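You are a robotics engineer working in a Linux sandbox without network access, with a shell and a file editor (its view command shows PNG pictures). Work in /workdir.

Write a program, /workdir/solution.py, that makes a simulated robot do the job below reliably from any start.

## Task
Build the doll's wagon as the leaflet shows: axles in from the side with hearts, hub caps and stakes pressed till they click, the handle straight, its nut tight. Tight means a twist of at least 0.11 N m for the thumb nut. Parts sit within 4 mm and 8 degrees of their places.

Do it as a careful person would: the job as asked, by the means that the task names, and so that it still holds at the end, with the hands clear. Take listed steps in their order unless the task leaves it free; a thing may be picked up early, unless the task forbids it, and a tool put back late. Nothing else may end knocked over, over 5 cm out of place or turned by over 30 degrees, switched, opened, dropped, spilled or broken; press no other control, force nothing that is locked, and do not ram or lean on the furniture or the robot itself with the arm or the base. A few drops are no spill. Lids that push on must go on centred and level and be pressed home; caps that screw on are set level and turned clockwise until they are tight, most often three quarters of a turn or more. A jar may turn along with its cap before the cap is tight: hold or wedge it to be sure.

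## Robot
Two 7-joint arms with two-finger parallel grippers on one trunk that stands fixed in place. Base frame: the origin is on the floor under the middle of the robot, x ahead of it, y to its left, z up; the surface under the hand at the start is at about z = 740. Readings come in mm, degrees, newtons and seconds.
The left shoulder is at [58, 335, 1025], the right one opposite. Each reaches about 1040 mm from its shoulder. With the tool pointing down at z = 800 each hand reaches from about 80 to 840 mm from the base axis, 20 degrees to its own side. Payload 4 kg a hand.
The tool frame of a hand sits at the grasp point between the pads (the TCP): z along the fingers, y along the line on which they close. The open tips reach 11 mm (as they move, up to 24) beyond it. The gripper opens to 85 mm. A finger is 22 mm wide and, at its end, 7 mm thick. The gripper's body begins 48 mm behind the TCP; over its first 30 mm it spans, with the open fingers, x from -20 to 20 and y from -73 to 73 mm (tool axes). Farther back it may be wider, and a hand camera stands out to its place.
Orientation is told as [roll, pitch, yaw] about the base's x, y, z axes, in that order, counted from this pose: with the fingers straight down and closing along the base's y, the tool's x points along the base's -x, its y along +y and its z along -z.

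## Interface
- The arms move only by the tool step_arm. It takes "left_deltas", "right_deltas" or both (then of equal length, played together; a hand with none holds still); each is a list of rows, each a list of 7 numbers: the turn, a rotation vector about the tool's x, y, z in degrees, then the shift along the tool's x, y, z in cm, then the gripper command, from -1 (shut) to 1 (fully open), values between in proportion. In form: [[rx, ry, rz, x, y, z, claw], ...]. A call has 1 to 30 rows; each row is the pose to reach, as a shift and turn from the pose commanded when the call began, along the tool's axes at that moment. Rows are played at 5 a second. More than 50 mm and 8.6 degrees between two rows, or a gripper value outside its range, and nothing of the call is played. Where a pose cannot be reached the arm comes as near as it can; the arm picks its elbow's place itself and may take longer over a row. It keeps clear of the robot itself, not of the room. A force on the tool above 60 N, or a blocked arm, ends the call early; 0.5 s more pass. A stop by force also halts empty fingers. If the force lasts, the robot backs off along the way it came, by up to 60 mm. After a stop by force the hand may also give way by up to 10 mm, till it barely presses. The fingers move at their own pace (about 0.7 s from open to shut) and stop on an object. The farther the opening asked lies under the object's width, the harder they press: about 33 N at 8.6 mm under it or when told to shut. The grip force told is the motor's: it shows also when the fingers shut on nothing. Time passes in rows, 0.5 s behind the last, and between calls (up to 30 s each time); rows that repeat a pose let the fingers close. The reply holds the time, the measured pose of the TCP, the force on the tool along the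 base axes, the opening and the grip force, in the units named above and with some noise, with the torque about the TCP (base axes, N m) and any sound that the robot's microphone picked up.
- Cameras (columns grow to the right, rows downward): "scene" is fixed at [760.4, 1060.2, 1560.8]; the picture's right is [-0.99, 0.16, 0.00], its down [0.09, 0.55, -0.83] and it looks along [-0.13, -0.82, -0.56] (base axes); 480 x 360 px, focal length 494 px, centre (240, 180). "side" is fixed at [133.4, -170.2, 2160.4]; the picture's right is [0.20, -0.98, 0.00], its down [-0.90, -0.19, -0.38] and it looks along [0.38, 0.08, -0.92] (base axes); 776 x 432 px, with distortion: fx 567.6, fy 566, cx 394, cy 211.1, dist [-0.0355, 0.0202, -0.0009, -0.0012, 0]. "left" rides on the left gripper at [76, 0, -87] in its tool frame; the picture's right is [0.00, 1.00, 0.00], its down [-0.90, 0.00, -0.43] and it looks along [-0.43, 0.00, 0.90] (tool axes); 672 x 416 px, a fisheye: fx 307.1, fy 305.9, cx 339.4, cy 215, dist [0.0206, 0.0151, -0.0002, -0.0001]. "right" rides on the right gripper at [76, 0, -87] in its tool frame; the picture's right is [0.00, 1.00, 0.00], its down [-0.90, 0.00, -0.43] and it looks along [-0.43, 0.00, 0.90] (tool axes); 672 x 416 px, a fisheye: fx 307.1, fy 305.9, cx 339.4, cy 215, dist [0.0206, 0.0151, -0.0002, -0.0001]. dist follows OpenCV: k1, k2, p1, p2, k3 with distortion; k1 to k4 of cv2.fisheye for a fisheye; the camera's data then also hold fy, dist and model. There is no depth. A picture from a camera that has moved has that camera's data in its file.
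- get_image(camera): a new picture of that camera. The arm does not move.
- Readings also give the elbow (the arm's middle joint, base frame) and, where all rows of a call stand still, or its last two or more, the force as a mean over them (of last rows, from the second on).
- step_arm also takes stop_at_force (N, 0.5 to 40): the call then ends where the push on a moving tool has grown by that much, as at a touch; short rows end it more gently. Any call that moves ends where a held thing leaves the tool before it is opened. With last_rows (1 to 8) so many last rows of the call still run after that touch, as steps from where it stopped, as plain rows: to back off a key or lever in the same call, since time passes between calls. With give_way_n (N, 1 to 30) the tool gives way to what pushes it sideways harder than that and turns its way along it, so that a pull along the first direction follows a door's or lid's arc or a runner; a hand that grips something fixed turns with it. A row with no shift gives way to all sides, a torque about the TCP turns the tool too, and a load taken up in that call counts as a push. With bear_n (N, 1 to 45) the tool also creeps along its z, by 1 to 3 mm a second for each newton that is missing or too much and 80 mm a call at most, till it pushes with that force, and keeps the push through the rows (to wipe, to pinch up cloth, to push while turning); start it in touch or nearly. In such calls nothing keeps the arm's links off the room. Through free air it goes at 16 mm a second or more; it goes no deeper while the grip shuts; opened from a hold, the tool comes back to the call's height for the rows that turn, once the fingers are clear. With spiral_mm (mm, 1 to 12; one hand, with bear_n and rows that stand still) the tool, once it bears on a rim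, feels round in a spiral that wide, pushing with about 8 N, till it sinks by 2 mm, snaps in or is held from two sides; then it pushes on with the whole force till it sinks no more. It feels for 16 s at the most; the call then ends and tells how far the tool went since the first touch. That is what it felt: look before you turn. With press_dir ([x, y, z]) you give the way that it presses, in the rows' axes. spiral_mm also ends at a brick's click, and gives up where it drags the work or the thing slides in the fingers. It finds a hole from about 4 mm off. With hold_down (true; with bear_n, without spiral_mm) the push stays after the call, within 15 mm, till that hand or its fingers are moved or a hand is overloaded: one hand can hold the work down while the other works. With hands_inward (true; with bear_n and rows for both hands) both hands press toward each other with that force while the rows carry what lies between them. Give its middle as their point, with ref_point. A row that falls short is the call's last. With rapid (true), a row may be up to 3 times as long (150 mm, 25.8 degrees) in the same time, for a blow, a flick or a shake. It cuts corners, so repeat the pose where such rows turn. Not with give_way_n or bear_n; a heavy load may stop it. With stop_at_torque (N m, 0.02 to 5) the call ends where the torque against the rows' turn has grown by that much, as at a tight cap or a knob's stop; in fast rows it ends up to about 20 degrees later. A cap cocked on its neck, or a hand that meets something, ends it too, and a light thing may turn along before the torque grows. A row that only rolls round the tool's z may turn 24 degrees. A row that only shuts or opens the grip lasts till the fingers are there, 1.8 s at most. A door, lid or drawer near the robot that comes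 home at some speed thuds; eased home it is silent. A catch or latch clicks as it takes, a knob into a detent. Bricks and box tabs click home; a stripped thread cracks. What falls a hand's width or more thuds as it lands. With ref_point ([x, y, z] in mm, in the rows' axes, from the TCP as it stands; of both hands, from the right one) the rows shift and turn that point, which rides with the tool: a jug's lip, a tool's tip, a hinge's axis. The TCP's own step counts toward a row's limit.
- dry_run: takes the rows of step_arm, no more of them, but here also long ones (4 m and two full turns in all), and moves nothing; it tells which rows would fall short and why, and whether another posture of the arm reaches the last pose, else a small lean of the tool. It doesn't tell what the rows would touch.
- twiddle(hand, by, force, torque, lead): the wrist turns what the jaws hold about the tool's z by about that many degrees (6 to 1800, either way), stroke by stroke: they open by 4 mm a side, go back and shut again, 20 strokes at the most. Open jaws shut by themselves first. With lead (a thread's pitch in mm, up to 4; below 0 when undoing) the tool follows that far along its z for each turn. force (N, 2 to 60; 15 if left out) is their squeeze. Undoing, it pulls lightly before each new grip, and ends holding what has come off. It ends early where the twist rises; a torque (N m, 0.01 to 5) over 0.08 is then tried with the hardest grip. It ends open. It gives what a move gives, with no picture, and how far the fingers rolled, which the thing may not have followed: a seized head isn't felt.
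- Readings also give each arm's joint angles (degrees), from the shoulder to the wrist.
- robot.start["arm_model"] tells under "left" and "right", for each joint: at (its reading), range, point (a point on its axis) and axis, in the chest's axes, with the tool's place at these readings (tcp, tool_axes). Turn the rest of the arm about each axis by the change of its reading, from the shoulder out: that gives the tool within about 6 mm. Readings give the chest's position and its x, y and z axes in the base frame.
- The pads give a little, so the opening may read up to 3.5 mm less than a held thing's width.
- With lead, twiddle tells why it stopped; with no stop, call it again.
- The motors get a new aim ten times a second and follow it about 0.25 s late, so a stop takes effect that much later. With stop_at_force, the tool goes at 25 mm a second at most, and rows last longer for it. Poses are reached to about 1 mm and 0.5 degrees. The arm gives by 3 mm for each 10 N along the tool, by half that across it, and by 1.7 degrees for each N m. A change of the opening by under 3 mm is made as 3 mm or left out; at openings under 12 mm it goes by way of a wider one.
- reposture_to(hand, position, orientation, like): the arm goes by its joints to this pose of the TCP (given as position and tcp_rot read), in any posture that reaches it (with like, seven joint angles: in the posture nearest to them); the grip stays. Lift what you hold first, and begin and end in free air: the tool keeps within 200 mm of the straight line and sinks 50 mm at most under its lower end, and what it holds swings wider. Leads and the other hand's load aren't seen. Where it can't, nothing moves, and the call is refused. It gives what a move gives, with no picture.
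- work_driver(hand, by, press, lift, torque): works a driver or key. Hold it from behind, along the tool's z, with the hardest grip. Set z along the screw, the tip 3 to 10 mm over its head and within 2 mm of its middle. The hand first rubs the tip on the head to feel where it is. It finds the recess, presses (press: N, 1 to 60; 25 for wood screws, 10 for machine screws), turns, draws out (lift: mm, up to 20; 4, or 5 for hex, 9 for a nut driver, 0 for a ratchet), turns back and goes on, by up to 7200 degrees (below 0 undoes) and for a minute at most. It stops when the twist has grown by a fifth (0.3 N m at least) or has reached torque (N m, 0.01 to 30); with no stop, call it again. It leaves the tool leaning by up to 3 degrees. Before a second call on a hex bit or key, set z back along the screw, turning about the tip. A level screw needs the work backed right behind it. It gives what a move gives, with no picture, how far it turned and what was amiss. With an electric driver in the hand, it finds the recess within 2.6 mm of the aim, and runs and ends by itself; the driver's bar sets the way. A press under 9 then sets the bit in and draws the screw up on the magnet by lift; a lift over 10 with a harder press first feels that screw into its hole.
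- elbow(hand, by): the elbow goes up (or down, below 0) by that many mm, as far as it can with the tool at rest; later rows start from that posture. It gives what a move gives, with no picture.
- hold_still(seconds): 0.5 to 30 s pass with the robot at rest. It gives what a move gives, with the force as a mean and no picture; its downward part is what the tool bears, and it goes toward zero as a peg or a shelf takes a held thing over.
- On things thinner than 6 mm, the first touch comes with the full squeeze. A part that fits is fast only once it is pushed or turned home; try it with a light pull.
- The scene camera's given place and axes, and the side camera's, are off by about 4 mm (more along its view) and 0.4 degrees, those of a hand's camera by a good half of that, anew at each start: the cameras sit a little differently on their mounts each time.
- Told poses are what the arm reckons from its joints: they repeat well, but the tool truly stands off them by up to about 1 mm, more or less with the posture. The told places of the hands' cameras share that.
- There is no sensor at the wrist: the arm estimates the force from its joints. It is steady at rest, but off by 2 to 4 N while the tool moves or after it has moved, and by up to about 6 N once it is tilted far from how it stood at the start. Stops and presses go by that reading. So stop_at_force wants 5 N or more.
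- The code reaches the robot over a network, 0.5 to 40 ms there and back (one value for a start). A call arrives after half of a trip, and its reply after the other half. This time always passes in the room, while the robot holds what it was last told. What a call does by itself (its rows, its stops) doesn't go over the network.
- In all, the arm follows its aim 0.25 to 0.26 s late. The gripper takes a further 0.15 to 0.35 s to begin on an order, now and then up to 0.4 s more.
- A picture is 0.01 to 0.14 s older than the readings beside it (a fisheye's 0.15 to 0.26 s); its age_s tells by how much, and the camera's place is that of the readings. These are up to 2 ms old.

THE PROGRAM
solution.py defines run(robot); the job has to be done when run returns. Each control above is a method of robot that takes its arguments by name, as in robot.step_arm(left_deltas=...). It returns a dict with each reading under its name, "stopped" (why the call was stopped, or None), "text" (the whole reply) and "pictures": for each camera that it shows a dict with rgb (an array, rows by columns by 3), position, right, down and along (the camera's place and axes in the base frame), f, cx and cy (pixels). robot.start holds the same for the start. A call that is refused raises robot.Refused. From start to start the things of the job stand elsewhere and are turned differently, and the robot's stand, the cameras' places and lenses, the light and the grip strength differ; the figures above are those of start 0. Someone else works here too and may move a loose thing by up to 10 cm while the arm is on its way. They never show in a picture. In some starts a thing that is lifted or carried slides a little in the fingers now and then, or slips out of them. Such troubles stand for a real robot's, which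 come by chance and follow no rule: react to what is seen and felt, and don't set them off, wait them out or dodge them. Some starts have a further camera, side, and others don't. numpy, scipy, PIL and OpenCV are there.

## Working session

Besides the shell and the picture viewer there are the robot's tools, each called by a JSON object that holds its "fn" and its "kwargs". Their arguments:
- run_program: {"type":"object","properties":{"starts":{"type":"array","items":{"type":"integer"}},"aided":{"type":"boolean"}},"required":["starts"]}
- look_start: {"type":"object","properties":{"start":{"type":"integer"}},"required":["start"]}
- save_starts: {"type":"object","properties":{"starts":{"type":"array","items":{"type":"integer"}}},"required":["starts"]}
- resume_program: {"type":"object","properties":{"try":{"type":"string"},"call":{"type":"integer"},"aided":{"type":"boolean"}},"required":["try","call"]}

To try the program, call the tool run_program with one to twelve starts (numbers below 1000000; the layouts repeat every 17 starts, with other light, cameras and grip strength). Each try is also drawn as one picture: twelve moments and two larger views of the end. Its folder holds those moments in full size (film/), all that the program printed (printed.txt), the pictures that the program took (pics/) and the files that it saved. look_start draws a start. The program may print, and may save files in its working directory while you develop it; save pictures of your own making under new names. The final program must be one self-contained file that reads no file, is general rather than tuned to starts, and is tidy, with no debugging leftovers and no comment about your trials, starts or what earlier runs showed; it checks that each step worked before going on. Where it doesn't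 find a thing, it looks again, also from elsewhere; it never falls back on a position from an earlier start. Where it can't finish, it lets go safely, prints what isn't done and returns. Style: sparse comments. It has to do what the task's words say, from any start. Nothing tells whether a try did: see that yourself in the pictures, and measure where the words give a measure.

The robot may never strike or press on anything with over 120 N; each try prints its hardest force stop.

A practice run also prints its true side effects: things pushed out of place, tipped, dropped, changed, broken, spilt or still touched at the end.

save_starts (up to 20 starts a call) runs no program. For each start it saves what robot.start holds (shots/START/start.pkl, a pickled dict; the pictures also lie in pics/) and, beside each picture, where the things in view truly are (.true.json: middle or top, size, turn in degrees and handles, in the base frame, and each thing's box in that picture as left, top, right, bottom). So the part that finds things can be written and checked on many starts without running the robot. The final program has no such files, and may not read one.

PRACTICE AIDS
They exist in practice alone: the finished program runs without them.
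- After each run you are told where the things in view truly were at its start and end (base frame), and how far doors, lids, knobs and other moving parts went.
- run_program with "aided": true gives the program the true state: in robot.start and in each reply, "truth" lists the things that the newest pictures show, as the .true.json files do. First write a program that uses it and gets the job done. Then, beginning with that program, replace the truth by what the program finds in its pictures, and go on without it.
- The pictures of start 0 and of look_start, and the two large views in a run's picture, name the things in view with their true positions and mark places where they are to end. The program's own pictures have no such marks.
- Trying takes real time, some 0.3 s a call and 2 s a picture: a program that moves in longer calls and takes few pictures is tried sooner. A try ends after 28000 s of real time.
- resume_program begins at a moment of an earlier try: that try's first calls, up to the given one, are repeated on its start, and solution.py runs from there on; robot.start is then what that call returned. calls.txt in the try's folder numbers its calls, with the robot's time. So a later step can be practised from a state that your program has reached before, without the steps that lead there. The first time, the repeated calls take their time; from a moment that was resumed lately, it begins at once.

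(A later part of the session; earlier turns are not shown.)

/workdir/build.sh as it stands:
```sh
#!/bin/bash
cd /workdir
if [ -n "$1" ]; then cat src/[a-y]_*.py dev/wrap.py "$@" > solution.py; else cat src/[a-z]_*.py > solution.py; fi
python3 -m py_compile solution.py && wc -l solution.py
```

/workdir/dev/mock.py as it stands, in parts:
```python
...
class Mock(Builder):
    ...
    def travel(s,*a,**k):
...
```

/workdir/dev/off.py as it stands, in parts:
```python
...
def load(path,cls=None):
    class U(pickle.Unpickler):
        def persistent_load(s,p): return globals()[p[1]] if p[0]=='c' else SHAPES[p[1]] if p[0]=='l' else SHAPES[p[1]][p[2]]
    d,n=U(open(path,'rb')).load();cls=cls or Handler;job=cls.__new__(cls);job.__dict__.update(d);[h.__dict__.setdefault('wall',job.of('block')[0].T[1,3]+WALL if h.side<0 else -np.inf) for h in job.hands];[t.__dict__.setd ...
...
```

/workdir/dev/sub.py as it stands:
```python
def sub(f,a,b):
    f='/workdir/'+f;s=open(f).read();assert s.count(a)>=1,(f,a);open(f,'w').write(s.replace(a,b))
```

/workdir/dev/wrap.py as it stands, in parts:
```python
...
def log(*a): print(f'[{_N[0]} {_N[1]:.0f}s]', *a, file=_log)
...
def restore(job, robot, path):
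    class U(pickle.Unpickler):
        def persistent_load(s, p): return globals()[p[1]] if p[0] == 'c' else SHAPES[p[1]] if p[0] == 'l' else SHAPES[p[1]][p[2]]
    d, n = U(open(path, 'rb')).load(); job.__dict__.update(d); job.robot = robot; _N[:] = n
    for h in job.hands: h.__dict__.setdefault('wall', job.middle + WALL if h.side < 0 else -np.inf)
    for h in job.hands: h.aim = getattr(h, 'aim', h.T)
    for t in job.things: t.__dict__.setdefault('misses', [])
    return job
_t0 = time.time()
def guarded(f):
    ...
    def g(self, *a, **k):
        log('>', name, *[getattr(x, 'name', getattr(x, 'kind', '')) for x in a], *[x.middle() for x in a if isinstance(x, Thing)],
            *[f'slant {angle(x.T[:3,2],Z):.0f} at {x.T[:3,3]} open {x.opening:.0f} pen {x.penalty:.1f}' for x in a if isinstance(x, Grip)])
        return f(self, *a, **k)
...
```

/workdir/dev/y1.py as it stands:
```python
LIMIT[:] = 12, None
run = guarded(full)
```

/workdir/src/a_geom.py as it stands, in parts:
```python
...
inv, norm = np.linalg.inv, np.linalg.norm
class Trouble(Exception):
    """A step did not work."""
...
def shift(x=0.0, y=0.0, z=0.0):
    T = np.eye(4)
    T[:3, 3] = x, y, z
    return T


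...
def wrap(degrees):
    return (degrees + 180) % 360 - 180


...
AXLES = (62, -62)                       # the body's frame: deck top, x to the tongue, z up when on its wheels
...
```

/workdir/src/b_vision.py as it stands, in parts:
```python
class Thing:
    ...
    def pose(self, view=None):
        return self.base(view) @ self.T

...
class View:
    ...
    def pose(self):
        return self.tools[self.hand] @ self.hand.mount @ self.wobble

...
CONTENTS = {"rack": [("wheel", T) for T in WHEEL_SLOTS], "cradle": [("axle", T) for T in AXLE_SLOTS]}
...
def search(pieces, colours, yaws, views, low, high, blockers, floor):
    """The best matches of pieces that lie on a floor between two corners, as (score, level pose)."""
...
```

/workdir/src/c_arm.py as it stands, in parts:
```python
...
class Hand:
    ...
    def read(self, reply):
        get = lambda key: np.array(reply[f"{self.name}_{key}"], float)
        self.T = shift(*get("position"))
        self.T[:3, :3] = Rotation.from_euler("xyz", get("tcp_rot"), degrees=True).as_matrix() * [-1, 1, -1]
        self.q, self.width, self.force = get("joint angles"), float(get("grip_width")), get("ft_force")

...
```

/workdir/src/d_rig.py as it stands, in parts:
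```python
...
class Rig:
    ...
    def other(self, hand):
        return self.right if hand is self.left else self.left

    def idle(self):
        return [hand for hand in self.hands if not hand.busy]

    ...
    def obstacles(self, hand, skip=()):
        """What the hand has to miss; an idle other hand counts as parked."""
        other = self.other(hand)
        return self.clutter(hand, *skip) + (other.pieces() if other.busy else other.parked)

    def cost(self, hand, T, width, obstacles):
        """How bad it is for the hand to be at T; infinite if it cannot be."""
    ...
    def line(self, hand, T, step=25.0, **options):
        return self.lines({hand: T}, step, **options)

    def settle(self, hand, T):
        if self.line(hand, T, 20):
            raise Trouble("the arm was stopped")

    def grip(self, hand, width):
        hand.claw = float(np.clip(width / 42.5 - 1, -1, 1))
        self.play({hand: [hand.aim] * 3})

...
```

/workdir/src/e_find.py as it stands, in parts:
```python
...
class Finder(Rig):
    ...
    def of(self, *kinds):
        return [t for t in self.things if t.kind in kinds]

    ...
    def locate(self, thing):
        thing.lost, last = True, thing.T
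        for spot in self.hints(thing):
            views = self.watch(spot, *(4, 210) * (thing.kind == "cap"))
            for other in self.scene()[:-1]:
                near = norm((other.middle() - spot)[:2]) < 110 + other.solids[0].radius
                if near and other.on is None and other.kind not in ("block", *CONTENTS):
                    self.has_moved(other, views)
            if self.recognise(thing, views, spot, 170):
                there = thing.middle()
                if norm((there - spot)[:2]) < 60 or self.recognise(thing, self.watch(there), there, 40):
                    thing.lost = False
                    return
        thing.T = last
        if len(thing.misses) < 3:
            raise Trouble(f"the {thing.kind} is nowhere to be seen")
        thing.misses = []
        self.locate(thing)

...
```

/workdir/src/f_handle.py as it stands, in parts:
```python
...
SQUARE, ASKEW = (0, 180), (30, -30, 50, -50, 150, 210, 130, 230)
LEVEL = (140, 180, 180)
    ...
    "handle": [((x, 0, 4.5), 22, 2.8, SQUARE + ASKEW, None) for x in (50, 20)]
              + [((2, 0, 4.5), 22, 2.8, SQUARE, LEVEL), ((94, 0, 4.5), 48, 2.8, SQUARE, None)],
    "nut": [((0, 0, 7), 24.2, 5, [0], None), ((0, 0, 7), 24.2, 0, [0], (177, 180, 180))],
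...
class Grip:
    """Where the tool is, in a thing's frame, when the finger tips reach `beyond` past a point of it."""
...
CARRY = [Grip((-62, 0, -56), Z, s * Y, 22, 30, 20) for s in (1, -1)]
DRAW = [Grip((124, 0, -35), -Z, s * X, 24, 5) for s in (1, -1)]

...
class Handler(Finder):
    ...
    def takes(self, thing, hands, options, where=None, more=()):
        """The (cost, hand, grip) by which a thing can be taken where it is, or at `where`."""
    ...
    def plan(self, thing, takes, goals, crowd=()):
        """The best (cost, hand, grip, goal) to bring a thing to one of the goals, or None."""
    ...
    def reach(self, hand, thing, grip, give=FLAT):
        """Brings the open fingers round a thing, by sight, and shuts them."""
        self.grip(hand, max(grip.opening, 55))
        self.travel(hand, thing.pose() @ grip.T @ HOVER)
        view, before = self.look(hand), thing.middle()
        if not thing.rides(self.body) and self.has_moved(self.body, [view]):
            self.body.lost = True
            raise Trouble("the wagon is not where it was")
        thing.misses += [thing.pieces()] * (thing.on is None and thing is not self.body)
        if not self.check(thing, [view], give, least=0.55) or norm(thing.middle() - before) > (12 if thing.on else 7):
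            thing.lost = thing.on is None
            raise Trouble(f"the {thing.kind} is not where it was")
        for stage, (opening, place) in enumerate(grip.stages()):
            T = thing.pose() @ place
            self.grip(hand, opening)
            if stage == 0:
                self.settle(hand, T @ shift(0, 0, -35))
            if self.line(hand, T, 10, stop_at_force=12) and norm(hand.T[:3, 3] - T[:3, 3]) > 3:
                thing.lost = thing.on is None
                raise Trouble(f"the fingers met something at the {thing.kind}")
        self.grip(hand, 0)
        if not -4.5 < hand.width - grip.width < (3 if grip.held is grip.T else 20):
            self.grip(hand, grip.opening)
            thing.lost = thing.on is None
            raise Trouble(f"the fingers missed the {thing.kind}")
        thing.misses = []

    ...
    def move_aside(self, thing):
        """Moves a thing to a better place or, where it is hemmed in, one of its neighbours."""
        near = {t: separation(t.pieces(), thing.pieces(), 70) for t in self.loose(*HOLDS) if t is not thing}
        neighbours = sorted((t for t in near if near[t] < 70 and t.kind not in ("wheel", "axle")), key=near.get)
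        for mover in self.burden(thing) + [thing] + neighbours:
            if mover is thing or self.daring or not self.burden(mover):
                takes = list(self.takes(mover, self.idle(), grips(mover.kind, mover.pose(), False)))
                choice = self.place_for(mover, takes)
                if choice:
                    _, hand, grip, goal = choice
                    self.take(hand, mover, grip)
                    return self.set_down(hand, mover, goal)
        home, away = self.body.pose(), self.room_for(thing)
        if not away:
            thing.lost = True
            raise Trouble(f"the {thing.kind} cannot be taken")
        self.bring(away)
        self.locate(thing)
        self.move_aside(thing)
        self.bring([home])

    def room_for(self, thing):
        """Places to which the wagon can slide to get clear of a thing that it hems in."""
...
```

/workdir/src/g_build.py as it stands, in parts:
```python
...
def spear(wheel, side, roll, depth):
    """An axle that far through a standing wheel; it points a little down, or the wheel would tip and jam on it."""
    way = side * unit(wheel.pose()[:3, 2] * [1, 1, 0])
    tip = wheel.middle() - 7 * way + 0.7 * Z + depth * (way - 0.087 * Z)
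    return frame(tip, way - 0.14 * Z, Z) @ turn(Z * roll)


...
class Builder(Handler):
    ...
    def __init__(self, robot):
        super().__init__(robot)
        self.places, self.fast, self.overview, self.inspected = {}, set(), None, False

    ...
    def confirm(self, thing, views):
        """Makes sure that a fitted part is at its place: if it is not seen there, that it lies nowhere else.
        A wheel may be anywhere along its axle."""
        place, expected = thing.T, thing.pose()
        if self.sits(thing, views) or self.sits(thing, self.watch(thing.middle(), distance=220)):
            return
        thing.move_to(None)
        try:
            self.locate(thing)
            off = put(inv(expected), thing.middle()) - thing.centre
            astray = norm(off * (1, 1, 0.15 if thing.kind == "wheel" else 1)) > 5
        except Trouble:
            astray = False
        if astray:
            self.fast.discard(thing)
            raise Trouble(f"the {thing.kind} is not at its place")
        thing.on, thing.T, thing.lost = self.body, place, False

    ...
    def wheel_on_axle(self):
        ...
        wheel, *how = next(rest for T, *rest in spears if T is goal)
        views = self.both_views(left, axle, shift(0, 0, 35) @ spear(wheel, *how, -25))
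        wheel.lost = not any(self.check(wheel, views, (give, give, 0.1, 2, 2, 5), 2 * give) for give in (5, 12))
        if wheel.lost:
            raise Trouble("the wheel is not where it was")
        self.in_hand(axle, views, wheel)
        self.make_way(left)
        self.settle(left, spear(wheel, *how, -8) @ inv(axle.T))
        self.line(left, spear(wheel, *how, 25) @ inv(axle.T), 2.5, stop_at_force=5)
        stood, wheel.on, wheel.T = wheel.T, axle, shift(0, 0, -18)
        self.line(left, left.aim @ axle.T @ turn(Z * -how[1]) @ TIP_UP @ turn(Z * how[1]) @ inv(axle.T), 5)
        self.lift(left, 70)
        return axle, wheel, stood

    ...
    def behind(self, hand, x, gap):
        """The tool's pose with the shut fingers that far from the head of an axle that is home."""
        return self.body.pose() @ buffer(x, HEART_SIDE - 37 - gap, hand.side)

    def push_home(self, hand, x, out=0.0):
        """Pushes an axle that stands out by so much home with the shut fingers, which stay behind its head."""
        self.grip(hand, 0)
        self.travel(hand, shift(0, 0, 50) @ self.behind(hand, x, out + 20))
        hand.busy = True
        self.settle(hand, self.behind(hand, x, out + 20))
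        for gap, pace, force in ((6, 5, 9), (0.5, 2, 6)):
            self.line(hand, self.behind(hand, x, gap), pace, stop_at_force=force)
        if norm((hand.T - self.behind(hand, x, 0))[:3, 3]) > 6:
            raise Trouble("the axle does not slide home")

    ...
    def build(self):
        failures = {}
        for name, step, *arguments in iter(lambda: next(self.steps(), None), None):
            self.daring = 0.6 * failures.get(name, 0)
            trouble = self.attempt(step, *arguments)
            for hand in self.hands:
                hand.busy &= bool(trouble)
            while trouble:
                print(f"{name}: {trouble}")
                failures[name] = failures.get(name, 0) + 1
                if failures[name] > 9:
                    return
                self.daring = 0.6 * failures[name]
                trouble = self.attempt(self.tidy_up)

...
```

```bash
cd /workdir; cp -r src /tmp/src_before_062; python3 - <<'E'
exec(open('dev/sub.py').read())
G='src/g_build.py';F='src/f_handle.py';E='src/e_find.py'
sub(G,'''        self.line(left, spear(wheel, *how, 25) @ inv(axle.T), 2.5, stop_at_force=5)
''','''        through = spear(wheel, *how, 25) @ inv(axle.T)
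        for _ in range(3):
            if not self.line(left, through, 2.5, stop_at_force=5) or norm((left.T - through)[:3, 3]) < 5:
                break
        else:
            self.line(left, spear(wheel, *how, -25) @ inv(axle.T), 5)
            wheel.lost = True
            raise Trouble("the axle does not go through the wheel")
''')
sub(G,'''        self.grip(hand, 0)
        self.travel(hand, shift(0, 0, 50) @ self.behind(hand, x, out + 20))
        hand.busy = True
        self.settle(hand, self.behind(hand, x, out + 20))
''','''        starts = [self.behind(hand, x, out + gap) for gap in ((60, 40, 20) if self.failures and not out else (20,))]
        start = next((T for T in starts if self.cost(hand, T, 0, self.obstacles(hand)) < 1), starts[-1])
        self.grip(hand, 0)
        self.travel(hand, shift(0, 0, 50) @ start)
        hand.busy = True
        self.settle(hand, start)
''')
sub(G,'''        """Pushes an axle that stands out by so much home with the shut fingers, which stay behind its head."""''',
'''        """Pushes an axle that stands out by so much home with the shut fingers, which stay behind its head.
        After a mishap it may have slid out farther."""''')
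sub(G,'''        self.places, self.fast, self.overview, self.inspected = {}, set(), None, False''',
'''        self.places, self.failures, self.fast, self.overview, self.inspected = {}, {}, set(), None, False''')
sub(G,'''        failures = {}
''','''        failures = self.failures
''')
sub(G,'''        except Trouble:
            astray = False
''','''        except Trouble:
            astray = thing.kind == "wheel"
            print(f"a fitted {thing.kind} cannot be seen")
''')
sub(F,'''DRAW = [Grip((124, 0, -35), -Z, s * X, 24, 5) for s in (1, -1)]''',
'''DRAW = [Grip((x, 0, -35), -Z, s * X, 24, 5) for x in (124, 160) for s in (1, -1)]''')
sub(F,'''              + [((2, 0, 4.5), 22, 2.8, SQUARE, LEVEL), ((94, 0, 4.5), 48, 2.8, SQUARE, None)],''',
'''              + [((2, 0, 4.5), 22, 2.8, SQUARE, LEVEL), ((94, 0, 4.5), 48, 2.8, SQUARE, None)],''')
sub(F,'''        if not away:
            thing.lost = True
            raise Trouble(f"the {thing.kind} cannot be taken")
''','''        thing.lost = not away or self.daring > 2
        if not away:
            raise Trouble(f"the {thing.kind} cannot be taken")
''')
sub(E,'''                if near and other.on is None and other.kind not in ("block", *CONTENTS):''',
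'''                if near and other.on is None and other.kind not in ("block", *CONTENTS) and thing is not self.body:''')
sub('dev/wrap.py','''    for t in job.things: t.__dict__.setdefault('misses', [])
''','''    for t in job.things: t.__dict__.setdefault('misses', [])
    job.__dict__.setdefault('failures', {})
''')
E
cat > /tmp/a.py <<'E'
exec(open('/workdir/dev/off.py').read())
job=load('/workdir/runs/061_start2066/mark_1699.pkl',Builder)
t=job.of('handle')[0];b=job.body
away=job.room_for(t);print(len(away),[ (a-b.pose())[:2,3] for a in away])
tk=list(job.takes(b,job.idle(),DRAW));print([(round(c,2),h.name,g.T[0,3]) for c,h,g in tk])
p=job.plan(b,tk,away);print(p and (p[0],p[1].name,p[2].T[0,3],p[3][:2,3]-b.pose()[:2,3]))
for r,m in (('059_start2053',None),('059_start2054',None),('059_start2056',None),('059_start2057',None),('057_start2047',None)):
    import re
    L=open(f'/workdir/runs/{r}/log.txt').read()
    n=re.search(r'\[(\d+) \d+s\] STEP second rear wheel',L)[1]
    j=load(f'/workdir/runs/{r}/mark_{n}.pkl',Builder)
    print(r,[[round(float(j.cost(j.right,j.behind(j.right,x,g),0,j.obstacles(j.right))),2) for g in (60,40,20)] for x in AXLES])
E
python3 /tmp/a.py
```

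```text
1 [array([131.56, -47.88])]
[(np.float64(0.55), 'left', np.float64(160.0)), (np.float64(0.58), 'right', np.float64(160.0)), (np.float64(0.41), 'left', np.float64(160.0)), (np.float64(0.31), 'right', np.float64(160.0))]
(np.float64(0.7353194707282743), 'right', np.float64(160.0), array([131.56, -47.88]))
059_start2053 [[0.59, 0.58, 0.57], [0.07, 0.06, 0.05]]
059_start2054 [[0.6, 0.59, 0.57], [0.08, 0.07, 0.06]]
059_start2056 [[0.59, 0.59, 0.57], [0.07, 0.07, 0.06]]
059_start2057 [[0.59, 0.58, 0.57], [0.07, 0.07, 0.05]]
057_start2047 [[0.59, 0.59, 0.57], [0.07, 0.07, 0.05]]
```

```bash
cd /workdir; W=200 ./mk 0 3; ./build.sh dev/y1.py
```

```text
{'axles': (490, -110, 0), 'wheels': (490, -150, 180), 'upright': (480, -160, 80)}
Traceback (most recent call last):
  File "/workdir/dev/mock.py", line 116, in <module>
    job.build()
    ~~~~~~~~~^^
  File "lib", line 2116, in build
AttributeError: 'Mock' object has no attribute 'failures'
      2 
0 left 20 relays 0 sim 0 cpu 2
{'axles': (490, -150, 10), 'wheels': (490, -130, 180), 'upright': (500, -140, 80)}
Traceback (most recent call last):
  File "/workdir/dev/mock.py", line 116, in <module>
    job.build()
    ~~~~~~~~~^^
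  File "lib", line 2116, in build
AttributeError: 'Mock' object has no attribute 'failures'
      2 
3 left 20 relays 0 sim 0 cpu 2
2308 solution.py
```

```bash
cd /workdir; grep -n "inspected\|self.fast" dev/mock.py dev/t_*.py | cut -c1-200; sed -i 's/^\( *\)job.build()/\1job.failures={};job.build()/' dev/mock.py; W=200 ./mk 0 3
```

```text
dev/mock.py:6:        s.clicks=0;s.zones={};s.daring=0.;s.dice=np.random.default_rng(1);s.places={};s.fast=set();s.overview=None;s.inspected=False
{'axles': (490, -110, 0), 'wheels': (490, -150, 180), 'upright': (480, -160, 80)}
last check: HIT right wheel -5 ['attempt2134', 'inspect2065'] [0, 1] [417. -79. 804.]
last check: HIT right wheel -5 ['attempt2134', 'inspect2065'] [0, 1] [ 396. -201.  804.]
0 left 0 relays 6 sim 1849 cpu 43
{'axles': (490, -150, 10), 'wheels': (490, -130, 180), 'upright': (500, -140, 80)}
last check: HIT right wheel -5 ['attempt2134', 'inspect2065'] [0, 1] [437. -59. 804.]
last check: HIT right wheel -5 ['attempt2134', 'inspect2065'] [0, 1] [ 416. -181.  804.]
3 left 0 relays 4 sim 1912 cpu 32
```

{"fn": "run_program", "kwargs": {"starts": [2069,2070,2071,2072,2073,2074,2075,2076]}}

```text
start 2069: the program ran to its end; ended at 2652 s after 1299 calls; force stops 0; side effects: none; picture: runs/062_start2069/film.png
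truly, at the start (base frame, mm): doll wagon body middle [655.0, -101.0, 768.0], turned 90.0 degrees; wagon axle middle [699.0, 207.0, 761.0], turned -179.0 degrees; wagon wheel middle [532.0, 195.0, 774.0], turned -73.0 degrees; wagon wheel middle [555.0, 119.0, 774.0], turned -73.0 degrees; wagon axle middle [743.0, 208.0, 761.0], turned -179.0 degrees; wagon wheel middle [585.0, 211.0, 774.0], turned -73.0 degrees; wagon wheel middle [609.0, 135.0, 774.0], turned -73.0 degrees; long side rail middle [645.0, -387.0, 745.0], turned 0.0 degrees; short end rail middle [541.0, -286.0, 745.0], turned -105.0 degrees; long side rail middle [767.0, -512.0, 745.0], turned -140.0 degrees; short end rail middle [597.0, -536.0, 745.0], turned 149.0 degrees; wagon handle middle [706.0, -332.0, 744.0], turned 5.0 degrees; hub cap middle [553.0, -103.0, 746.0], turned -32.0 degrees; hub cap middle [762.0, 43.0, 746.0], turned -166.0 degrees; corner stake middle [803.0, -25.0, 748.0], turned 74.0 degrees; corner stake middle [796.0, -277.0, 748.0], turned -28.0 degrees
truly, at the end (base frame, mm): doll wagon body middle [458.0, -141.0, 782.0], turned 70.0 degrees; wagon axle middle [468.0, -117.0, 767.0], turned 70.0 degrees; wagon wheel middle [525.0, -138.0, 768.0], turned -111.0 degrees; wagon wheel middle [484.0, -254.0, 768.0], turned -110.0 degrees; wagon axle middle [426.0, -233.0, 767.0], turned 70.0 degrees; wagon wheel middle [406.0, -94.0, 768.0], turned 70.0 degrees; wagon wheel middle [365.0, -211.0, 768.0], turned 69.0 degrees; long side rail middle [486.0, -188.0, 827.0], turned 70.0 degrees; short end rail middle [476.0, -93.0, 837.0], turned -20.0 degrees; long side rail middle [407.0, -160.0, 827.0], turned 70.0 degrees; short end rail middle [417.0, -255.0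, 837.0], turned -20.0 degrees; wagon handle middle [509.0, -2.0, 784.0], turned 70.0 degrees; hub cap middle [394.0, -89.0, 767.0], turned -110.0 degrees; corner stake middle [456.0, -270.0, 826.0], turned 84.0 degrees; corner stake middle [436.0, -78.0, 826.0], turned -65.0 degrees; corner stake middle [377.0, -242.0, 826.0], turned 40.0 degrees
front axle: the fingers missed the cap
front right stake: the fingers missed the stake
left: [] 2628

start 2070: the program ran to its end; ended at 2588 s after 1288 calls; force stops 0; side effects: none; picture: runs/062_start2070/film.png
truly, at the start (base frame, mm): doll wagon body middle [605.0, -65.0, 768.0], turned 94.0 degrees; wagon axle middle [690.0, 294.0, 761.0], turned 172.0 degrees; wagon wheel middle [420.0, 200.0, 774.0], turned -57.0 degrees; wagon wheel middle [464.0, 133.0, 774.0], turned -57.0 degrees; wagon axle middle [734.0, 288.0, 761.0], turned 172.0 degrees; wagon wheel middle [467.0, 230.0, 774.0], turned -57.0 degrees; wagon wheel middle [511.0, 163.0, 774.0], turned -57.0 degrees; long side rail middle [446.0, -196.0, 745.0], turned 96.0 degrees; short end rail middle [712.0, -293.0, 745.0], turned -115.0 degrees; long side rail middle [458.0, -421.0, 745.0], turned 135.0 degrees; short end rail middle [852.0, -316.0, 745.0], turned -169.0 degrees; wagon handle middle [555.0, -269.0, 744.0], turned -16.0 degrees; hub cap middle [698.0, -85.0, 746.0], turned 112.0 degrees; hub cap middle [742.0, 53.0, 746.0], turned -69.0 degrees; corner stake middle [668.0, -313.0, 748.0], turned 145.0 degrees; corner stake middle [488.0, -54.0, 748.0], turned -93.0 degrees
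truly, at the end (base frame, mm): doll wagon body middle [510.0, -115.0, 782.0], turned 78.0 degrees; wagon axle middle [516.0, -90.0, 767.0], turned 78.0 degrees; wagon wheel middle [429.0, -198.0, 768.0], turned -102.0 degrees; wagon wheel middle [552.0, -225.0, 768.0], turned 78.0 degrees; wagon axle middle [492.0, -212.0, 767.0], turned 78.0 degrees; wagon wheel middle [452.0, -77.0, 768.0], turned -102.0 degrees; wagon wheel middle [576.0, -103.0, 768.0], turned 78.0 degrees; long side rail middle [543.0, -158.0, 827.0], turned 78.0 degrees; short end rail middle [485.0, -235.0, 837.0], turned -12.0 degrees; long side rail middle [463.0, -141.0, 827.0], turned -102.0 degrees; short end rail middle [520.0, -65.0, 837.0], turned -12.0 degrees; wagon handle middle [540.0, 29.0, 784.0], turned 78.0 degrees; hub cap middle [415.0, -195.0, 767.0], turned 78.0 degrees; hub cap middle [439.0, -74.0, 767.0], turned -102.0 degrees; corner stake middle [479.0, -57.0, 826.0], turned 34.0 degrees; corner stake middle [527.0, -244.0, 826.0], turned 62.0 degrees
left: [] 2564

start 2071: the program ran to its end; ended at 2745 s after 1429 calls; force stops 0; side effects: none; picture: runs/062_start2071/film.png
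truly, at the start (base frame, mm): doll wagon body middle [658.0, -16.0, 768.0], turned 88.0 degrees; wagon axle middle [619.0, 274.0, 761.0], turned -171.0 degrees; wagon wheel middle [455.0, 236.0, 774.0], turned -76.0 degrees; wagon wheel middle [474.0, 159.0, 774.0], turned -76.0 degrees; wagon axle middle [663.0, 280.0, 761.0], turned -171.0 degrees; wagon wheel middle [509.0, 249.0, 774.0], turned -76.0 degrees; wagon wheel middle [528.0, 172.0, 774.0], turned -76.0 degrees; long side rail middle [548.0, -257.0, 745.0], turned -2.0 degrees; short end rail middle [753.0, -341.0, 745.0], turned -6.0 degrees; long side rail middle [532.0, -412.0, 745.0], turned -13.0 degrees; short end rail middle [870.0, -335.0, 745.0], turned -106.0 degrees; wagon handle middle [463.0, -96.0, 744.0], turned 1.0 degrees; hub cap middle [714.0, 166.0, 746.0], turned 80.0 degrees; hub cap middle [708.0, -209.0, 746.0], turned 166.0 degrees; corner stake middle [830.0, 316.0, 748.0], turned 176.0 degrees; corner stake middle [850.0, 275.0, 748.0], turned -9.0 degrees
truly, at the end (base frame, mm): doll wagon body middle [493.0, -120.0, 782.0], turned 79.0 degrees; wagon axle middle [499.0, -95.0, 767.0], turned 79.0 degrees; wagon wheel middle [412.0, -203.0, 768.0], turned -101.0 degrees; wagon wheel middle [435.0, -82.0, 768.0], turned -101.0 degrees; wagon axle middle [476.0, -216.0, 767.0], turned -101.0 degrees; wagon wheel middle [559.0, -107.0, 768.0], turned 78.0 degrees; wagon wheel middle [537.0, -228.0, 768.0], turned 80.0 degrees; long side rail middle [527.0, -164.0, 827.0], turned -101.0 degrees; short end rail middle [470.0, -240.0, 837.0], turned -11.0 degrees; long side rail middle [445.0, -146.0, 827.0], turned 79.0 degrees; short end rail middle [503.0, -70.0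, 837.0], turned 168.0 degrees; wagon handle middle [521.0, 25.0, 784.0], turned 80.0 degrees; hub cap middle [422.0, -79.0, 767.0], turned 79.0 degrees; hub cap middle [398.0, -201.0, 767.0], turned -101.0 degrees; corner stake middle [428.0, -233.0, 826.0], turned 79.0 degrees; corner stake middle [544.0, -78.0, 826.0], turned 94.0 degrees
front rail: the fingers missed the short rail
front rail: something slipped from the right hand
left: [] 2719

start 2072: the program ran to its end; ended at 3439 s after 1890 calls; force stops 0; side effects: none; picture: runs/062_start2072/film.png
truly, at the start (base frame, mm): doll wagon body middle [643.0, 60.0, 768.0], turned 95.0 degrees; wagon axle middle [659.0, 331.0, 761.0], turned -178.0 degrees; wagon wheel middle [528.0, 437.0, 774.0], turned -106.0 degrees; wagon wheel middle [505.0, 361.0, 774.0], turned -106.0 degrees; wagon axle middle [703.0, 333.0, 761.0], turned -178.0 degrees; wagon wheel middle [582.0, 422.0, 774.0], turned -106.0 degrees; wagon wheel middle [559.0, 345.0, 774.0], turned -106.0 degrees; long side rail middle [866.0, -310.0, 745.0], turned -137.0 degrees; short end rail middle [670.0, -183.0, 745.0], turned -167.0 degrees; long side rail middle [450.0, -42.0, 745.0], turned -25.0 degrees; short end rail middle [473.0, -216.0, 745.0], turned 32.0 degrees; wagon handle middle [450.0, 163.0, 744.0], turned 132.0 degrees; hub cap middle [751.0, 222.0, 746.0], turned -136.0 degrees; hub cap middle [563.0, 249.0, 746.0], turned -100.0 degrees; corner stake middle [480.0, -9.0, 748.0], turned -153.0 degrees; corner stake middle [577.0, 232.0, 748.0], turned -84.0 degrees
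truly, at the end (base frame, mm): doll wagon body middle [495.0, -118.0, 782.0], turned 79.0 degrees; wagon axle middle [479.0, -214.0, 767.0], turned -100.0 degrees; wagon wheel middle [561.0, -105.0, 768.0], turned -101.0 degrees; wagon wheel middle [415.0, -203.0, 768.0], turned -101.0 degrees; wagon axle middle [500.0, -93.0, 767.0], turned 79.0 degrees; wagon wheel middle [539.0, -225.0, 768.0], turned 80.0 degrees; wagon wheel middle [436.0, -80.0, 768.0], turned 79.0 degrees; long side rail middle [448.0, -145.0, 827.0], turned -101.0 degrees; short end rail middle [472.0, -238.0, 837.0], turned 170.0 degrees; long side rail middle [529.0, -160.0, 827.0], turned -101.0 degrees; short end rail middle [505.0, -68.0, 837.0], turned -11.0 degrees; wagon handle middle [523.0, 27.0, 784.0], turned 79.0 degrees; hub cap middle [423.0, -78.0, 767.0], turned 79.0 degrees; hub cap middle [401.0, -200.0, 767.0], turned 80.0 degrees; corner stake middle [463.0, -60.0, 826.0], turned -56.0 degrees; corner stake middle [431.0, -231.0, 826.0], turned -41.0 degrees
second front wheel: something slipped from the left hand
second front wheel: something slipped from the left hand
second rear wheel: the wheel is not where it was
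second rear wheel: something slipped from the left hand
front hub cap: something slipped from the left hand
front hub cap: something slipped from the left hand
left rail: something slipped from the right hand
left rail: the fingers missed the long rail
left: [] 3414

start 2073: the program ran to its end; ended at 2523 s after 1250 calls; force stops 0; side effects: none; picture: runs/062_start2073/film.png
truly, at the start (base frame, mm): doll wagon body middle [621.0, -39.0, 768.0], turned 99.0 degrees; wagon axle middle [644.0, 296.0, 761.0], turned -179.0 degrees; wagon wheel middle [504.0, 309.0, 774.0], turned -122.0 degrees; wagon wheel middle [461.0, 241.0, 774.0], turned -122.0 degrees; wagon axle middle [688.0, 296.0, 761.0], turned -179.0 degrees; wagon wheel middle [551.0, 280.0, 774.0], turned -122.0 degrees; wagon wheel middle [509.0, 212.0, 774.0], turned -122.0 degrees; long side rail middle [627.0, -352.0, 745.0], turned 0.0 degrees; short end rail middle [741.0, -255.0, 745.0], turned -101.0 degrees; long side rail middle [550.0, -477.0, 745.0], turned -51.0 degrees; short end rail middle [744.0, -492.0, 745.0], turned -82.0 degrees; wagon handle middle [503.0, -267.0, 744.0], turned 8.0 degrees; hub cap middle [817.0, 360.0, 746.0], turned -169.0 degrees; hub cap middle [463.0, -19.0, 746.0], turned 96.0 degrees; corner stake middle [480.0, -59.0, 748.0], turned 85.0 degrees; corner stake middle [526.0, -300.0, 748.0], turned -154.0 degrees
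truly, at the end (base frame, mm): doll wagon body middle [513.0, -95.0, 782.0], turned 78.0 degrees; wagon axle middle [494.0, -191.0, 767.0], turned 78.0 degrees; wagon wheel middle [431.0, -178.0, 768.0], turned -103.0 degrees; wagon wheel middle [555.0, -204.0, 768.0], turned -102.0 degrees; wagon axle middle [519.0, -70.0, 767.0], turned 78.0 degrees; wagon wheel middle [455.0, -56.0, 768.0], turned -102.0 degrees; wagon wheel middle [579.0, -83.0, 768.0], turned 77.0 degrees; long side rail middle [547.0, -140.0, 827.0], turned 78.0 degrees; short end rail middle [488.0, -215.0, 837.0], turned -12.0 degrees; long side rail middle [465.0, -121.0, 827.0], turned -102.0 degrees; short end rail middle [525.0, -46.0, 837.0], turned 169.0 degrees; wagon handle middle [544.0, 50.0, 784.0], turned 78.0 degrees; hub cap middle [416.0, -175.0, 767.0], turned -102.0 degrees; hub cap middle [442.0, -53.0, 767.0], turned 78.0 degrees; corner stake middle [529.0, -224.0, 826.0], turned 64.0 degrees; corner stake middle [447.0, -207.0, 826.0], turned 93.0 degrees
left: [] 2499

start 2074: the program ran to its end; ended at 2613 s after 1443 calls; force stops 0; side effects: none; picture: runs/062_start2074/film.png
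truly, at the start (base frame, mm): doll wagon body middle [614.0, -65.0, 768.0], turned 93.0 degrees; wagon axle middle [657.0, 260.0, 761.0], turned -174.0 degrees; wagon wheel middle [468.0, 244.0, 774.0], turned -74.0 degrees; wagon wheel middle [491.0, 168.0, 774.0], turned -74.0 degrees; wagon axle middle [701.0, 264.0, 761.0], turned -174.0 degrees; wagon wheel middle [522.0, 260.0, 774.0], turned -74.0 degrees; wagon wheel middle [544.0, 183.0, 774.0], turned -74.0 degrees; long side rail middle [481.0, -10.0, 745.0], turned 82.0 degrees; short end rail middle [764.0, -351.0, 745.0], turned 170.0 degrees; long side rail middle [535.0, -422.0, 745.0], turned 41.0 degrees; short end rail middle [796.0, -465.0, 745.0], turned 66.0 degrees; wagon handle middle [627.0, -285.0, 744.0], turned -21.0 degrees; hub cap middle [792.0, 281.0, 746.0], turned -40.0 degrees; hub cap middle [789.0, 204.0, 746.0], turned 96.0 degrees; corner stake middle [659.0, 120.0, 748.0], turned -23.0 degrees; corner stake middle [495.0, -133.0, 748.0], turned -82.0 degrees
truly, at the end (base frame, mm): doll wagon body middle [359.0, -65.0, 782.0], turned 80.0 degrees; wagon axle middle [342.0, -163.0, 767.0], turned 80.0 degrees; wagon wheel middle [404.0, -173.0, 768.0], turned 80.0 degrees; wagon wheel middle [281.0, -152.0, 768.0], turned -100.0 degrees; wagon axle middle [367.0, -41.0, 767.0], turned 80.0 degrees; wagon wheel middle [428.0, -52.0, 768.0], turned 80.0 degrees; wagon wheel middle [302.0, -29.0, 768.0], turned -100.0 degrees; long side rail middle [312.0, -94.0, 827.0], turned 80.0 degrees; short end rail middle [339.0, -187.0, 837.0], turned 170.0 degrees; long side rail middle [394.0, -108.0, 827.0], turned -100.0 degrees; short end rail middle [369.0, -15.0, 837.0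], turned -10.0 degrees; wagon handle middle [385.0, 80.0, 782.0], turned 79.0 degrees; hub cap middle [289.0, -27.0, 767.0], turned -100.0 degrees; hub cap middle [264.0, -149.0, 767.0], turned -99.0 degrees; corner stake middle [296.0, -179.0, 826.0], turned -66.0 degrees; corner stake middle [326.0, -8.0, 826.0], turned -176.0 degrees
thumb nut: something slipped from the right hand
thumb nut: the fingers missed the nut
thumb nut: something slipped from the right hand
thumb nut: the nut cannot be taken
thumb nut: the nut cannot be taken
thumb nut: the nut cannot be taken
thumb nut: the nut cannot be taken
thumb nut: the nut cannot be taken
thumb nut: the nut cannot be taken
thumb nut: the nut cannot be taken
left: ['thumb nut', 'last check'] 2599

start 2075: the program ran to its end; ended at 949 s after 596 calls; force stops 0; side effects: wg bed is still touched; picture: runs/062_start2075/film.png
truly, at the start (base frame, mm): doll wagon body middle [597.0, 20.0, 768.0], turned 89.0 degrees; wagon axle middle [670.0, 280.0, 761.0], turned 145.0 degrees; wagon wheel middle [490.0, 409.0, 774.0], turned -79.0 degrees; wagon wheel middle [506.0, 331.0, 774.0], turned -79.0 degrees; wagon axle middle [706.0, 255.0, 761.0], turned 145.0 degrees; wagon wheel middle [545.0, 420.0, 774.0], turned -79.0 degrees; wagon wheel middle [560.0, 342.0, 774.0], turned -79.0 degrees; long side rail middle [583.0, -206.0, 745.0], turned -164.0 degrees; short end rail middle [755.0, -287.0, 745.0], turned -91.0 degrees; long side rail middle [637.0, -397.0, 745.0], turned 87.0 degrees; short end rail middle [476.0, -309.0, 745.0], turned -179.0 degrees; wagon handle middle [870.0, -280.0, 744.0], turned 64.0 degrees; hub cap middle [805.0, 355.0, 746.0], turned -117.0 degrees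; hub cap middle [691.0, -6.0, 746.0], turned -49.0 degrees; corner stake middle [674.0, -160.0, 748.0], turned -121.0 degrees; corner stake middle [698.0, -251.0, 748.0], turned 141.0 degrees
truly, at the end (base frame, mm): doll wagon body middle [381.0, -402.0, 1120.0], turned -158.0 degrees; wagon axle middle [670.0, 280.0, 761.0], turned 145.0 degrees; wagon wheel middle [490.0, 409.0, 774.0], turned -79.0 degrees; wagon wheel middle [506.0, 331.0, 774.0], turned -79.0 degrees; wagon axle middle [537.0, -19.0, 770.0], turned 118.0 degrees; wagon wheel middle [529.0, -24.0, 755.0], turned -20.0 degrees; wagon wheel middle [560.0, 342.0, 774.0], turned -79.0 degrees; long side rail middle [584.0, -208.0, 745.0], turned -163.0 degrees; short end rail middle [755.0, -287.0, 745.0], turned -91.0 degrees; long side rail middle [637.0, -397.0, 745.0], turned 87.0 degrees; short end rail middle [476.0, -309.0, 745.0], turned -179.0 degrees; wagon handle middle [870.0, -280.0, 744.0], turned 64.0 degrees; hub cap middle [805.0, 355.0, 746.0], turned -117.0 degrees; hub cap middle [691.0, -6.0, 746.0], turned -49.0 degrees; corner stake middle [674.0, -160.0, 748.0], turned -121.0 degrees; corner stake middle [698.0, -251.0, 748.0], turned 141.0 degrees
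front axle: something slipped from the left hand
front axle: no clear way
front axle: no clear way
front axle: no clear way
front axle: no clear way
front axle: no clear way
front axle: no clear way
front axle: no clear way
front axle: no clear way
front axle: no clear way
left: ['front axle', 'rear axle'] 917

start 2076: the program ran to its end; ended at 2693 s after 1385 calls; force stops 0; side effects: none; picture: runs/062_start2076/film.png
truly, at the start (base frame, mm): doll wagon body middle [644.0, 26.0, 768.0], turned 86.0 degrees; wagon axle middle [674.0, 298.0, 761.0], turned -180.0 degrees; wagon wheel middle [562.0, 301.0, 774.0], turned -90.0 degrees; wagon wheel middle [562.0, 221.0, 774.0], turned -90.0 degrees; wagon axle middle [718.0, 298.0, 761.0], turned -180.0 degrees; wagon wheel middle [618.0, 301.0, 774.0], turned -90.0 degrees; wagon wheel middle [618.0, 221.0, 774.0], turned -90.0 degrees; long side rail middle [584.0, -295.0, 745.0], turned -1.0 degrees; short end rail middle [749.0, -216.0, 745.0], turned -95.0 degrees; long side rail middle [534.0, -415.0, 745.0], turned 56.0 degrees; short end rail middle [743.0, -356.0, 745.0], turned -113.0 degrees; wagon handle middle [500.0, -12.0, 744.0], turned -111.0 degrees; hub cap middle [763.0, 110.0, 746.0], turned -143.0 degrees; hub cap middle [610.0, -199.0, 746.0], turned 157.0 degrees; corner stake middle [760.0, 329.0, 748.0], turned 153.0 degrees; corner stake middle [542.0, -177.0, 748.0], turned -93.0 degrees
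truly, at the end (base frame, mm): doll wagon body middle [511.0, -71.0, 782.0], turned 79.0 degrees; wagon axle middle [495.0, -168.0, 767.0], turned -101.0 degrees; wagon wheel middle [577.0, -58.0, 768.0], turned -101.0 degrees; wagon wheel middle [431.0, -155.0, 768.0], turned -101.0 degrees; wagon axle middle [518.0, -46.0, 767.0], turned 79.0 degrees; wagon wheel middle [555.0, -179.0, 768.0], turned -100.0 degrees; wagon wheel middle [454.0, -33.0, 768.0], turned -101.0 degrees; long side rail middle [545.0, -115.0, 827.0], turned -101.0 degrees; short end rail middle [521.0, -21.0, 837.0], turned -11.0 degrees; long side rail middle [465.0, -98.0, 827.0], turned 79.0 degrees; short end rail middle [488.0, -191.0, 837.0], turned 168.0 degrees; wagon handle middle [539.0, 73.0, 784.0], turned 80.0 degrees; hub cap middle [418.0, -152.0, 767.0], turned -101.0 degrees; corner stake middle [447.0, -184.0, 826.0], turned 93.0 degrees; corner stake middle [530.0, -200.0, 826.0], turned -101.0 degrees; corner stake middle [562.0, -29.0, 826.0], turned -54.0 degrees
handle: something slipped from the left hand
left: [] 2667
```

```bash
cd /workdir; n=$(grep -m1 "slipped" runs/062_start2075/log.txt | sed 's/^\[\([0-9]*\).*/\1/'); H=60 W=190 ./tr 062_start2075 $((n-30)) $((n+130))
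```

```text
215 fit#21 in_hand axle 2 SLID final [-0.4 0.2 33.9] q=0.31/0.73 gain 103 snug [-0.1 -0.7 0.3] slid [-0.4 0.1 34. ] -16.3 was now 
220 fit#22 reach body on - q=0.75 ok moved [ 0.2 0.1 -0. ] [-0. 0. 0.1] 
224 > insert left axle [484.8 43.4 803.1]
226 step_ l 28 [505.3 -7. 804.5] w 6.1 F [ 2.3 0.8 -3.5] f5   row 24 FORCE
229 step_ l 28 [498.8 12. 803.6] w 6.1 F [ 1.2 0.8 -1.5] f5   row 11 FORCE
232 step_ l 28 [498.4 8.5 804.3] w 6.1 F [ 0.3 0.7 -1.8] f5   row 14 FORCE
235 step_ l 28 [498.1 6.3 806.2] w 6.1 F [ 1.3 0.7 -0.9] f5   row 13 FORCE
238 step_ l 28 [499.7 4.9 807.7] w 5.6 F [0.4 0.6 0.2] f5   row 16 FORCE
241 step_ l 28 [508.6 -12.6 806.8] w 5.6 F [ 1. 0.2 -0.9] f5   row 28 FORCE
244 TROUBLE something slipped from the left hand grip:764 play:746
244 > tidy_up
260 fit#23 see_body body on - q=0.84 ok moved [ 6.2 -12.4 0. ] [-0. 0. -0.4] 
260 fit#24 recognise body ok moved [ 0. -0.1 0. ] at [ 530.2 -150.2 767.9] 
260 > locate wheel [507. -2.2 762.9]
273 fit#26 recognise wheel ok propped moved [ 26.2 -30.8 0.5] at [533.2 -33. 763.5] 
273 > locate axle [498.7 8. 772.7]
285 fit#29 recognise axle ok propped moved [ 27.9 -27.3 8.7] at [526.6 -19.3 781.3] 
285 STEP front axle
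285 > take right body [ 530.2 -150.2 767.9] slant 0 at [-62. 0. -50.2] open 42 pen 0.0
297 fit#30 reach body on - q=0.80 ok moved [-0.2 -0.4 0. ] [-0. 0. -0.1] 
302 > set_down right body [ 530.5 -150.7 828.2]
302 TROUBLE no clear way set_down:1357 travel:835
302 > tidy_up
303 step_ r 14 [ 436.9 -182.3 802.5] w 22.1 F [ 0.4 2. -3.1] f8   row 10 FORCE
305 > locate body [ 529.9 -151. 780.8]
327 fit#31 recognise body ok propped moved [-0.1 -1.3 -6.7] at [ 529.7 -152.2 774.1] 
327 STEP front axle
327 > take right body [ 529.7 -152.2 774.1] slant 0 at [-62. 0. -50.2] open 42 pen 0.0
337 fit#32 reach body on - q=0.79 ok moved [ 0.9 -1.1 -0. ] [-0. 0. -0.1] 
342 > set_down right body [ 530.7 -153.1 833.4]
342 TROUBLE no clear way set_down:1357 travel:835
342 > tidy_up
343 step_ r 15 [ 438. -183.9 797.2] w 22.1 F [ 0.4 1.5 -1.7] f8   row 11 FORCE
345 > locate body [ 531.1 -153.3 774.4]
367 fit#33 recognise body ok propped moved [-0.5 1.4 -0.4] at [ 530.6 -151.9 774. ] 
367 STEP front axle
367 > take right body [ 530.6 -151.9 774. ] slant 0 at [-62. 0. -50.2] open 42 pen 0.0
```

```bash
cd /workdir; n=$(grep -m1 "slipped" runs/062_start2074/log.txt | sed 's/^\[\([0-9]*\).*/\1/'); H=60 W=190 ./tr 062_start2074 $((n-30)) $((n+160))
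```

```text
1077 fit#161 see_body body on - q=0.83 ok moved [-0.4 0.1 0. ] [-0. -0. 0.1] 
1077 fit#162 sits long rail on body q=0.98 ok moved [-0. -0.1 0.4] [-0.5 -0.8 -0.1] 
1077 fit#163 sits long rail on body q=0.98 ok moved [ 0. -0.1 -0.1] [ 0. 0. -0.] 
1077 fit#164 sits short rail on body q=0.99 ok moved [-0.9 0.1 -0.3] [-0.8 0.2 0.3] 
1077 fit#165 sits short rail on body q=0.94 ok moved [ 1.2 -0.1 -2.5] [2.3 0.2 0.7] 
1077 > take right nut [ 450.5 -368.9 746.9] slant 180 at [-0. 0. 31.1] open 38 pen 0.0
1087 fit#167 reach nut on - q=0.99 ok moved [-0.7 0.6 -0. ] [-0. -0. -1.1] 
1099 fit#168 reach handle on body q=0.94 ok moved [-4.2 -1. 2.4] [ 0.2 0.5 -0.2] 
1104 > present right nut [ 450.2 -368.5 806.9]
1107 step_ r 6 [ 502.1 -277.4 902.3] w 0.0 F [ 1.1 -2.4 0.2] {'heard': 'thud', ' row 5 the held thing left the tool; the commanded pose is now the measured one
1107 TROUBLE something slipped from the right hand travel:843 play:746
1107 > tidy_up
1115 fit#169 see_body body on - q=0.81 ok moved [0.1 0.1 0. ] [-0. -0. -0.2] 
1115 > locate nut [ 502. -277.5 878.2]
1126 fit#171 recognise nut ok moved [ -20. -3. -130.] at [ 482. -280.5 748.2] 
1126 STEP thumb nut
1134 fit#172 see_body body on - q=0.69 ok moved [1. 0.2 0. ] [-0. -0. -0.2] 
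1134 fit#173 see_handle handle on body q=0.74 ok moved [-0.8 0.4 -1.4] [ 0.1 3. -0.1] 
1134 > take right nut [ 482. -280.5 748.2] slant 25 at [ 5. 4.6 -18.3] open 38 pen 0.5
1142 fit#175 reach nut on - q=0.90 ok moved [ 0.4 -1. 0. ] [ 0. -0. 0.5] 
1147 TROUBLE the fingers missed the nut take:1328 reach:1321
1147 > tidy_up
1154 fit#176 see_body body on - q=0.81 ok moved [-1.3 0.1 0. ] [-0. -0. 0.2] 
1154 > locate nut [ 482.4 -281.5 748. ]
1168 fit#178 recognise nut ok moved [ 1.9 4.3 -0.9] at [ 484.3 -277.2 747.1] 
1168 STEP thumb nut
1173 fit#179 see_body body on - q=0.78 ok moved [ 0.6 -0.1 0. ] [-0. -0. -0.1] 
1173 fit#180 see_handle handle on body q=0.82 ok moved [-0.9 0.6 -1.4] [ 0.4 3. -0. ] 
1173 > take right nut [ 484.3 -277.2 747.1] slant 30 at [ 2.5 -0. -14.4] open 38 pen 0.5
1182 fit#182 reach nut on - q=1.00 ok moved [0.3 0.2 0. ] [ 0. -0. -0.3] 
1187 > set_down right nut [ 484.2 -276.6 806.8]
1195 fit#183 leave nut on - q=0.84 ok moved [ 0.9 -0.3 0. ] [0. 0. 0.2] 
1200 fit#184 see_body body on - q=0.73 ok moved [-0.5 0.1 0. ] [-0. -0. 0.] 
1200 fit#185 sits long rail on body q=1.00 ok moved [-0. 0.1 0.5] [-0.7 -0.5 -0. ] 
1200 fit#186 sits long rail on body q=0.95 ok moved [ 0. -0.9 -0.4] [ 0. -0. 0.1] 
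1200 fit#187 sits short rail on body q=0.99 ok moved [-1.1 -0.4 -0.7] [-0.5 0.4 0.2] 
1200 fit#188 sits short rail on body q=0.93 ok moved [ 1.3 -0.3 -2.8] [ 2.7 -1.1 0.7] 
1200 > take right nut [ 450.9 -348.8 746.9] slant 180 at [ 0. -0. 31.1] open 38 pen 0.0
1206 fit#190 reach nut on - q=0.97 ok moved [-0.4 0.4 -0. ] [-0. 0. -1.6] 
1219 fit#191 reach handle on body q=0.95 ok moved [-3.6 -1. 2.4] [-0.1 1.2 -0.1] 
1224 > present right nut [ 450.5 -348.2 807.3]
1227 step_ r 7 [ 523.8 -115.8 917.1] w 0.0 F [ 0.8 -0.8 -1.6]   row 7 the held thing left the tool; the commanded pose is now the measured one
1227 TROUBLE something slipped from the right hand travel:843 play:746
1227 > tidy_up
1233 fit#192 see_body body on - q=0.80 ok moved [ 0.6 -0.2 0. ] [-0. -0. -0.2] 
1233 > locate nut [ 523.9 -115.8 893.2]
1248 fit#194 recognise nut ok propped moved [-24. -45.2 -80.8] at [ 499.8 -161.1 812.4] 
1248 STEP thumb nut
1256 fit#195 see_body body on - q=0.80 ok moved [0.1 0.1 0. ] [-0. -0. -0.1] 
1256 fit#196 see_handle handle on body q=0.84 ok moved [-0.9 0.5 -1.5] [ 0.2 2.8 -0.8] 
1256 > take right body [ 489.8 -114. 781.8] slant 180 at [124. 0. -15.9] open 38 pen 0.0
1267 fit#197 reach body on - q=0.83 ok moved [-0.1 -0. -0. ] [ 0. 0. -0.] 
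```

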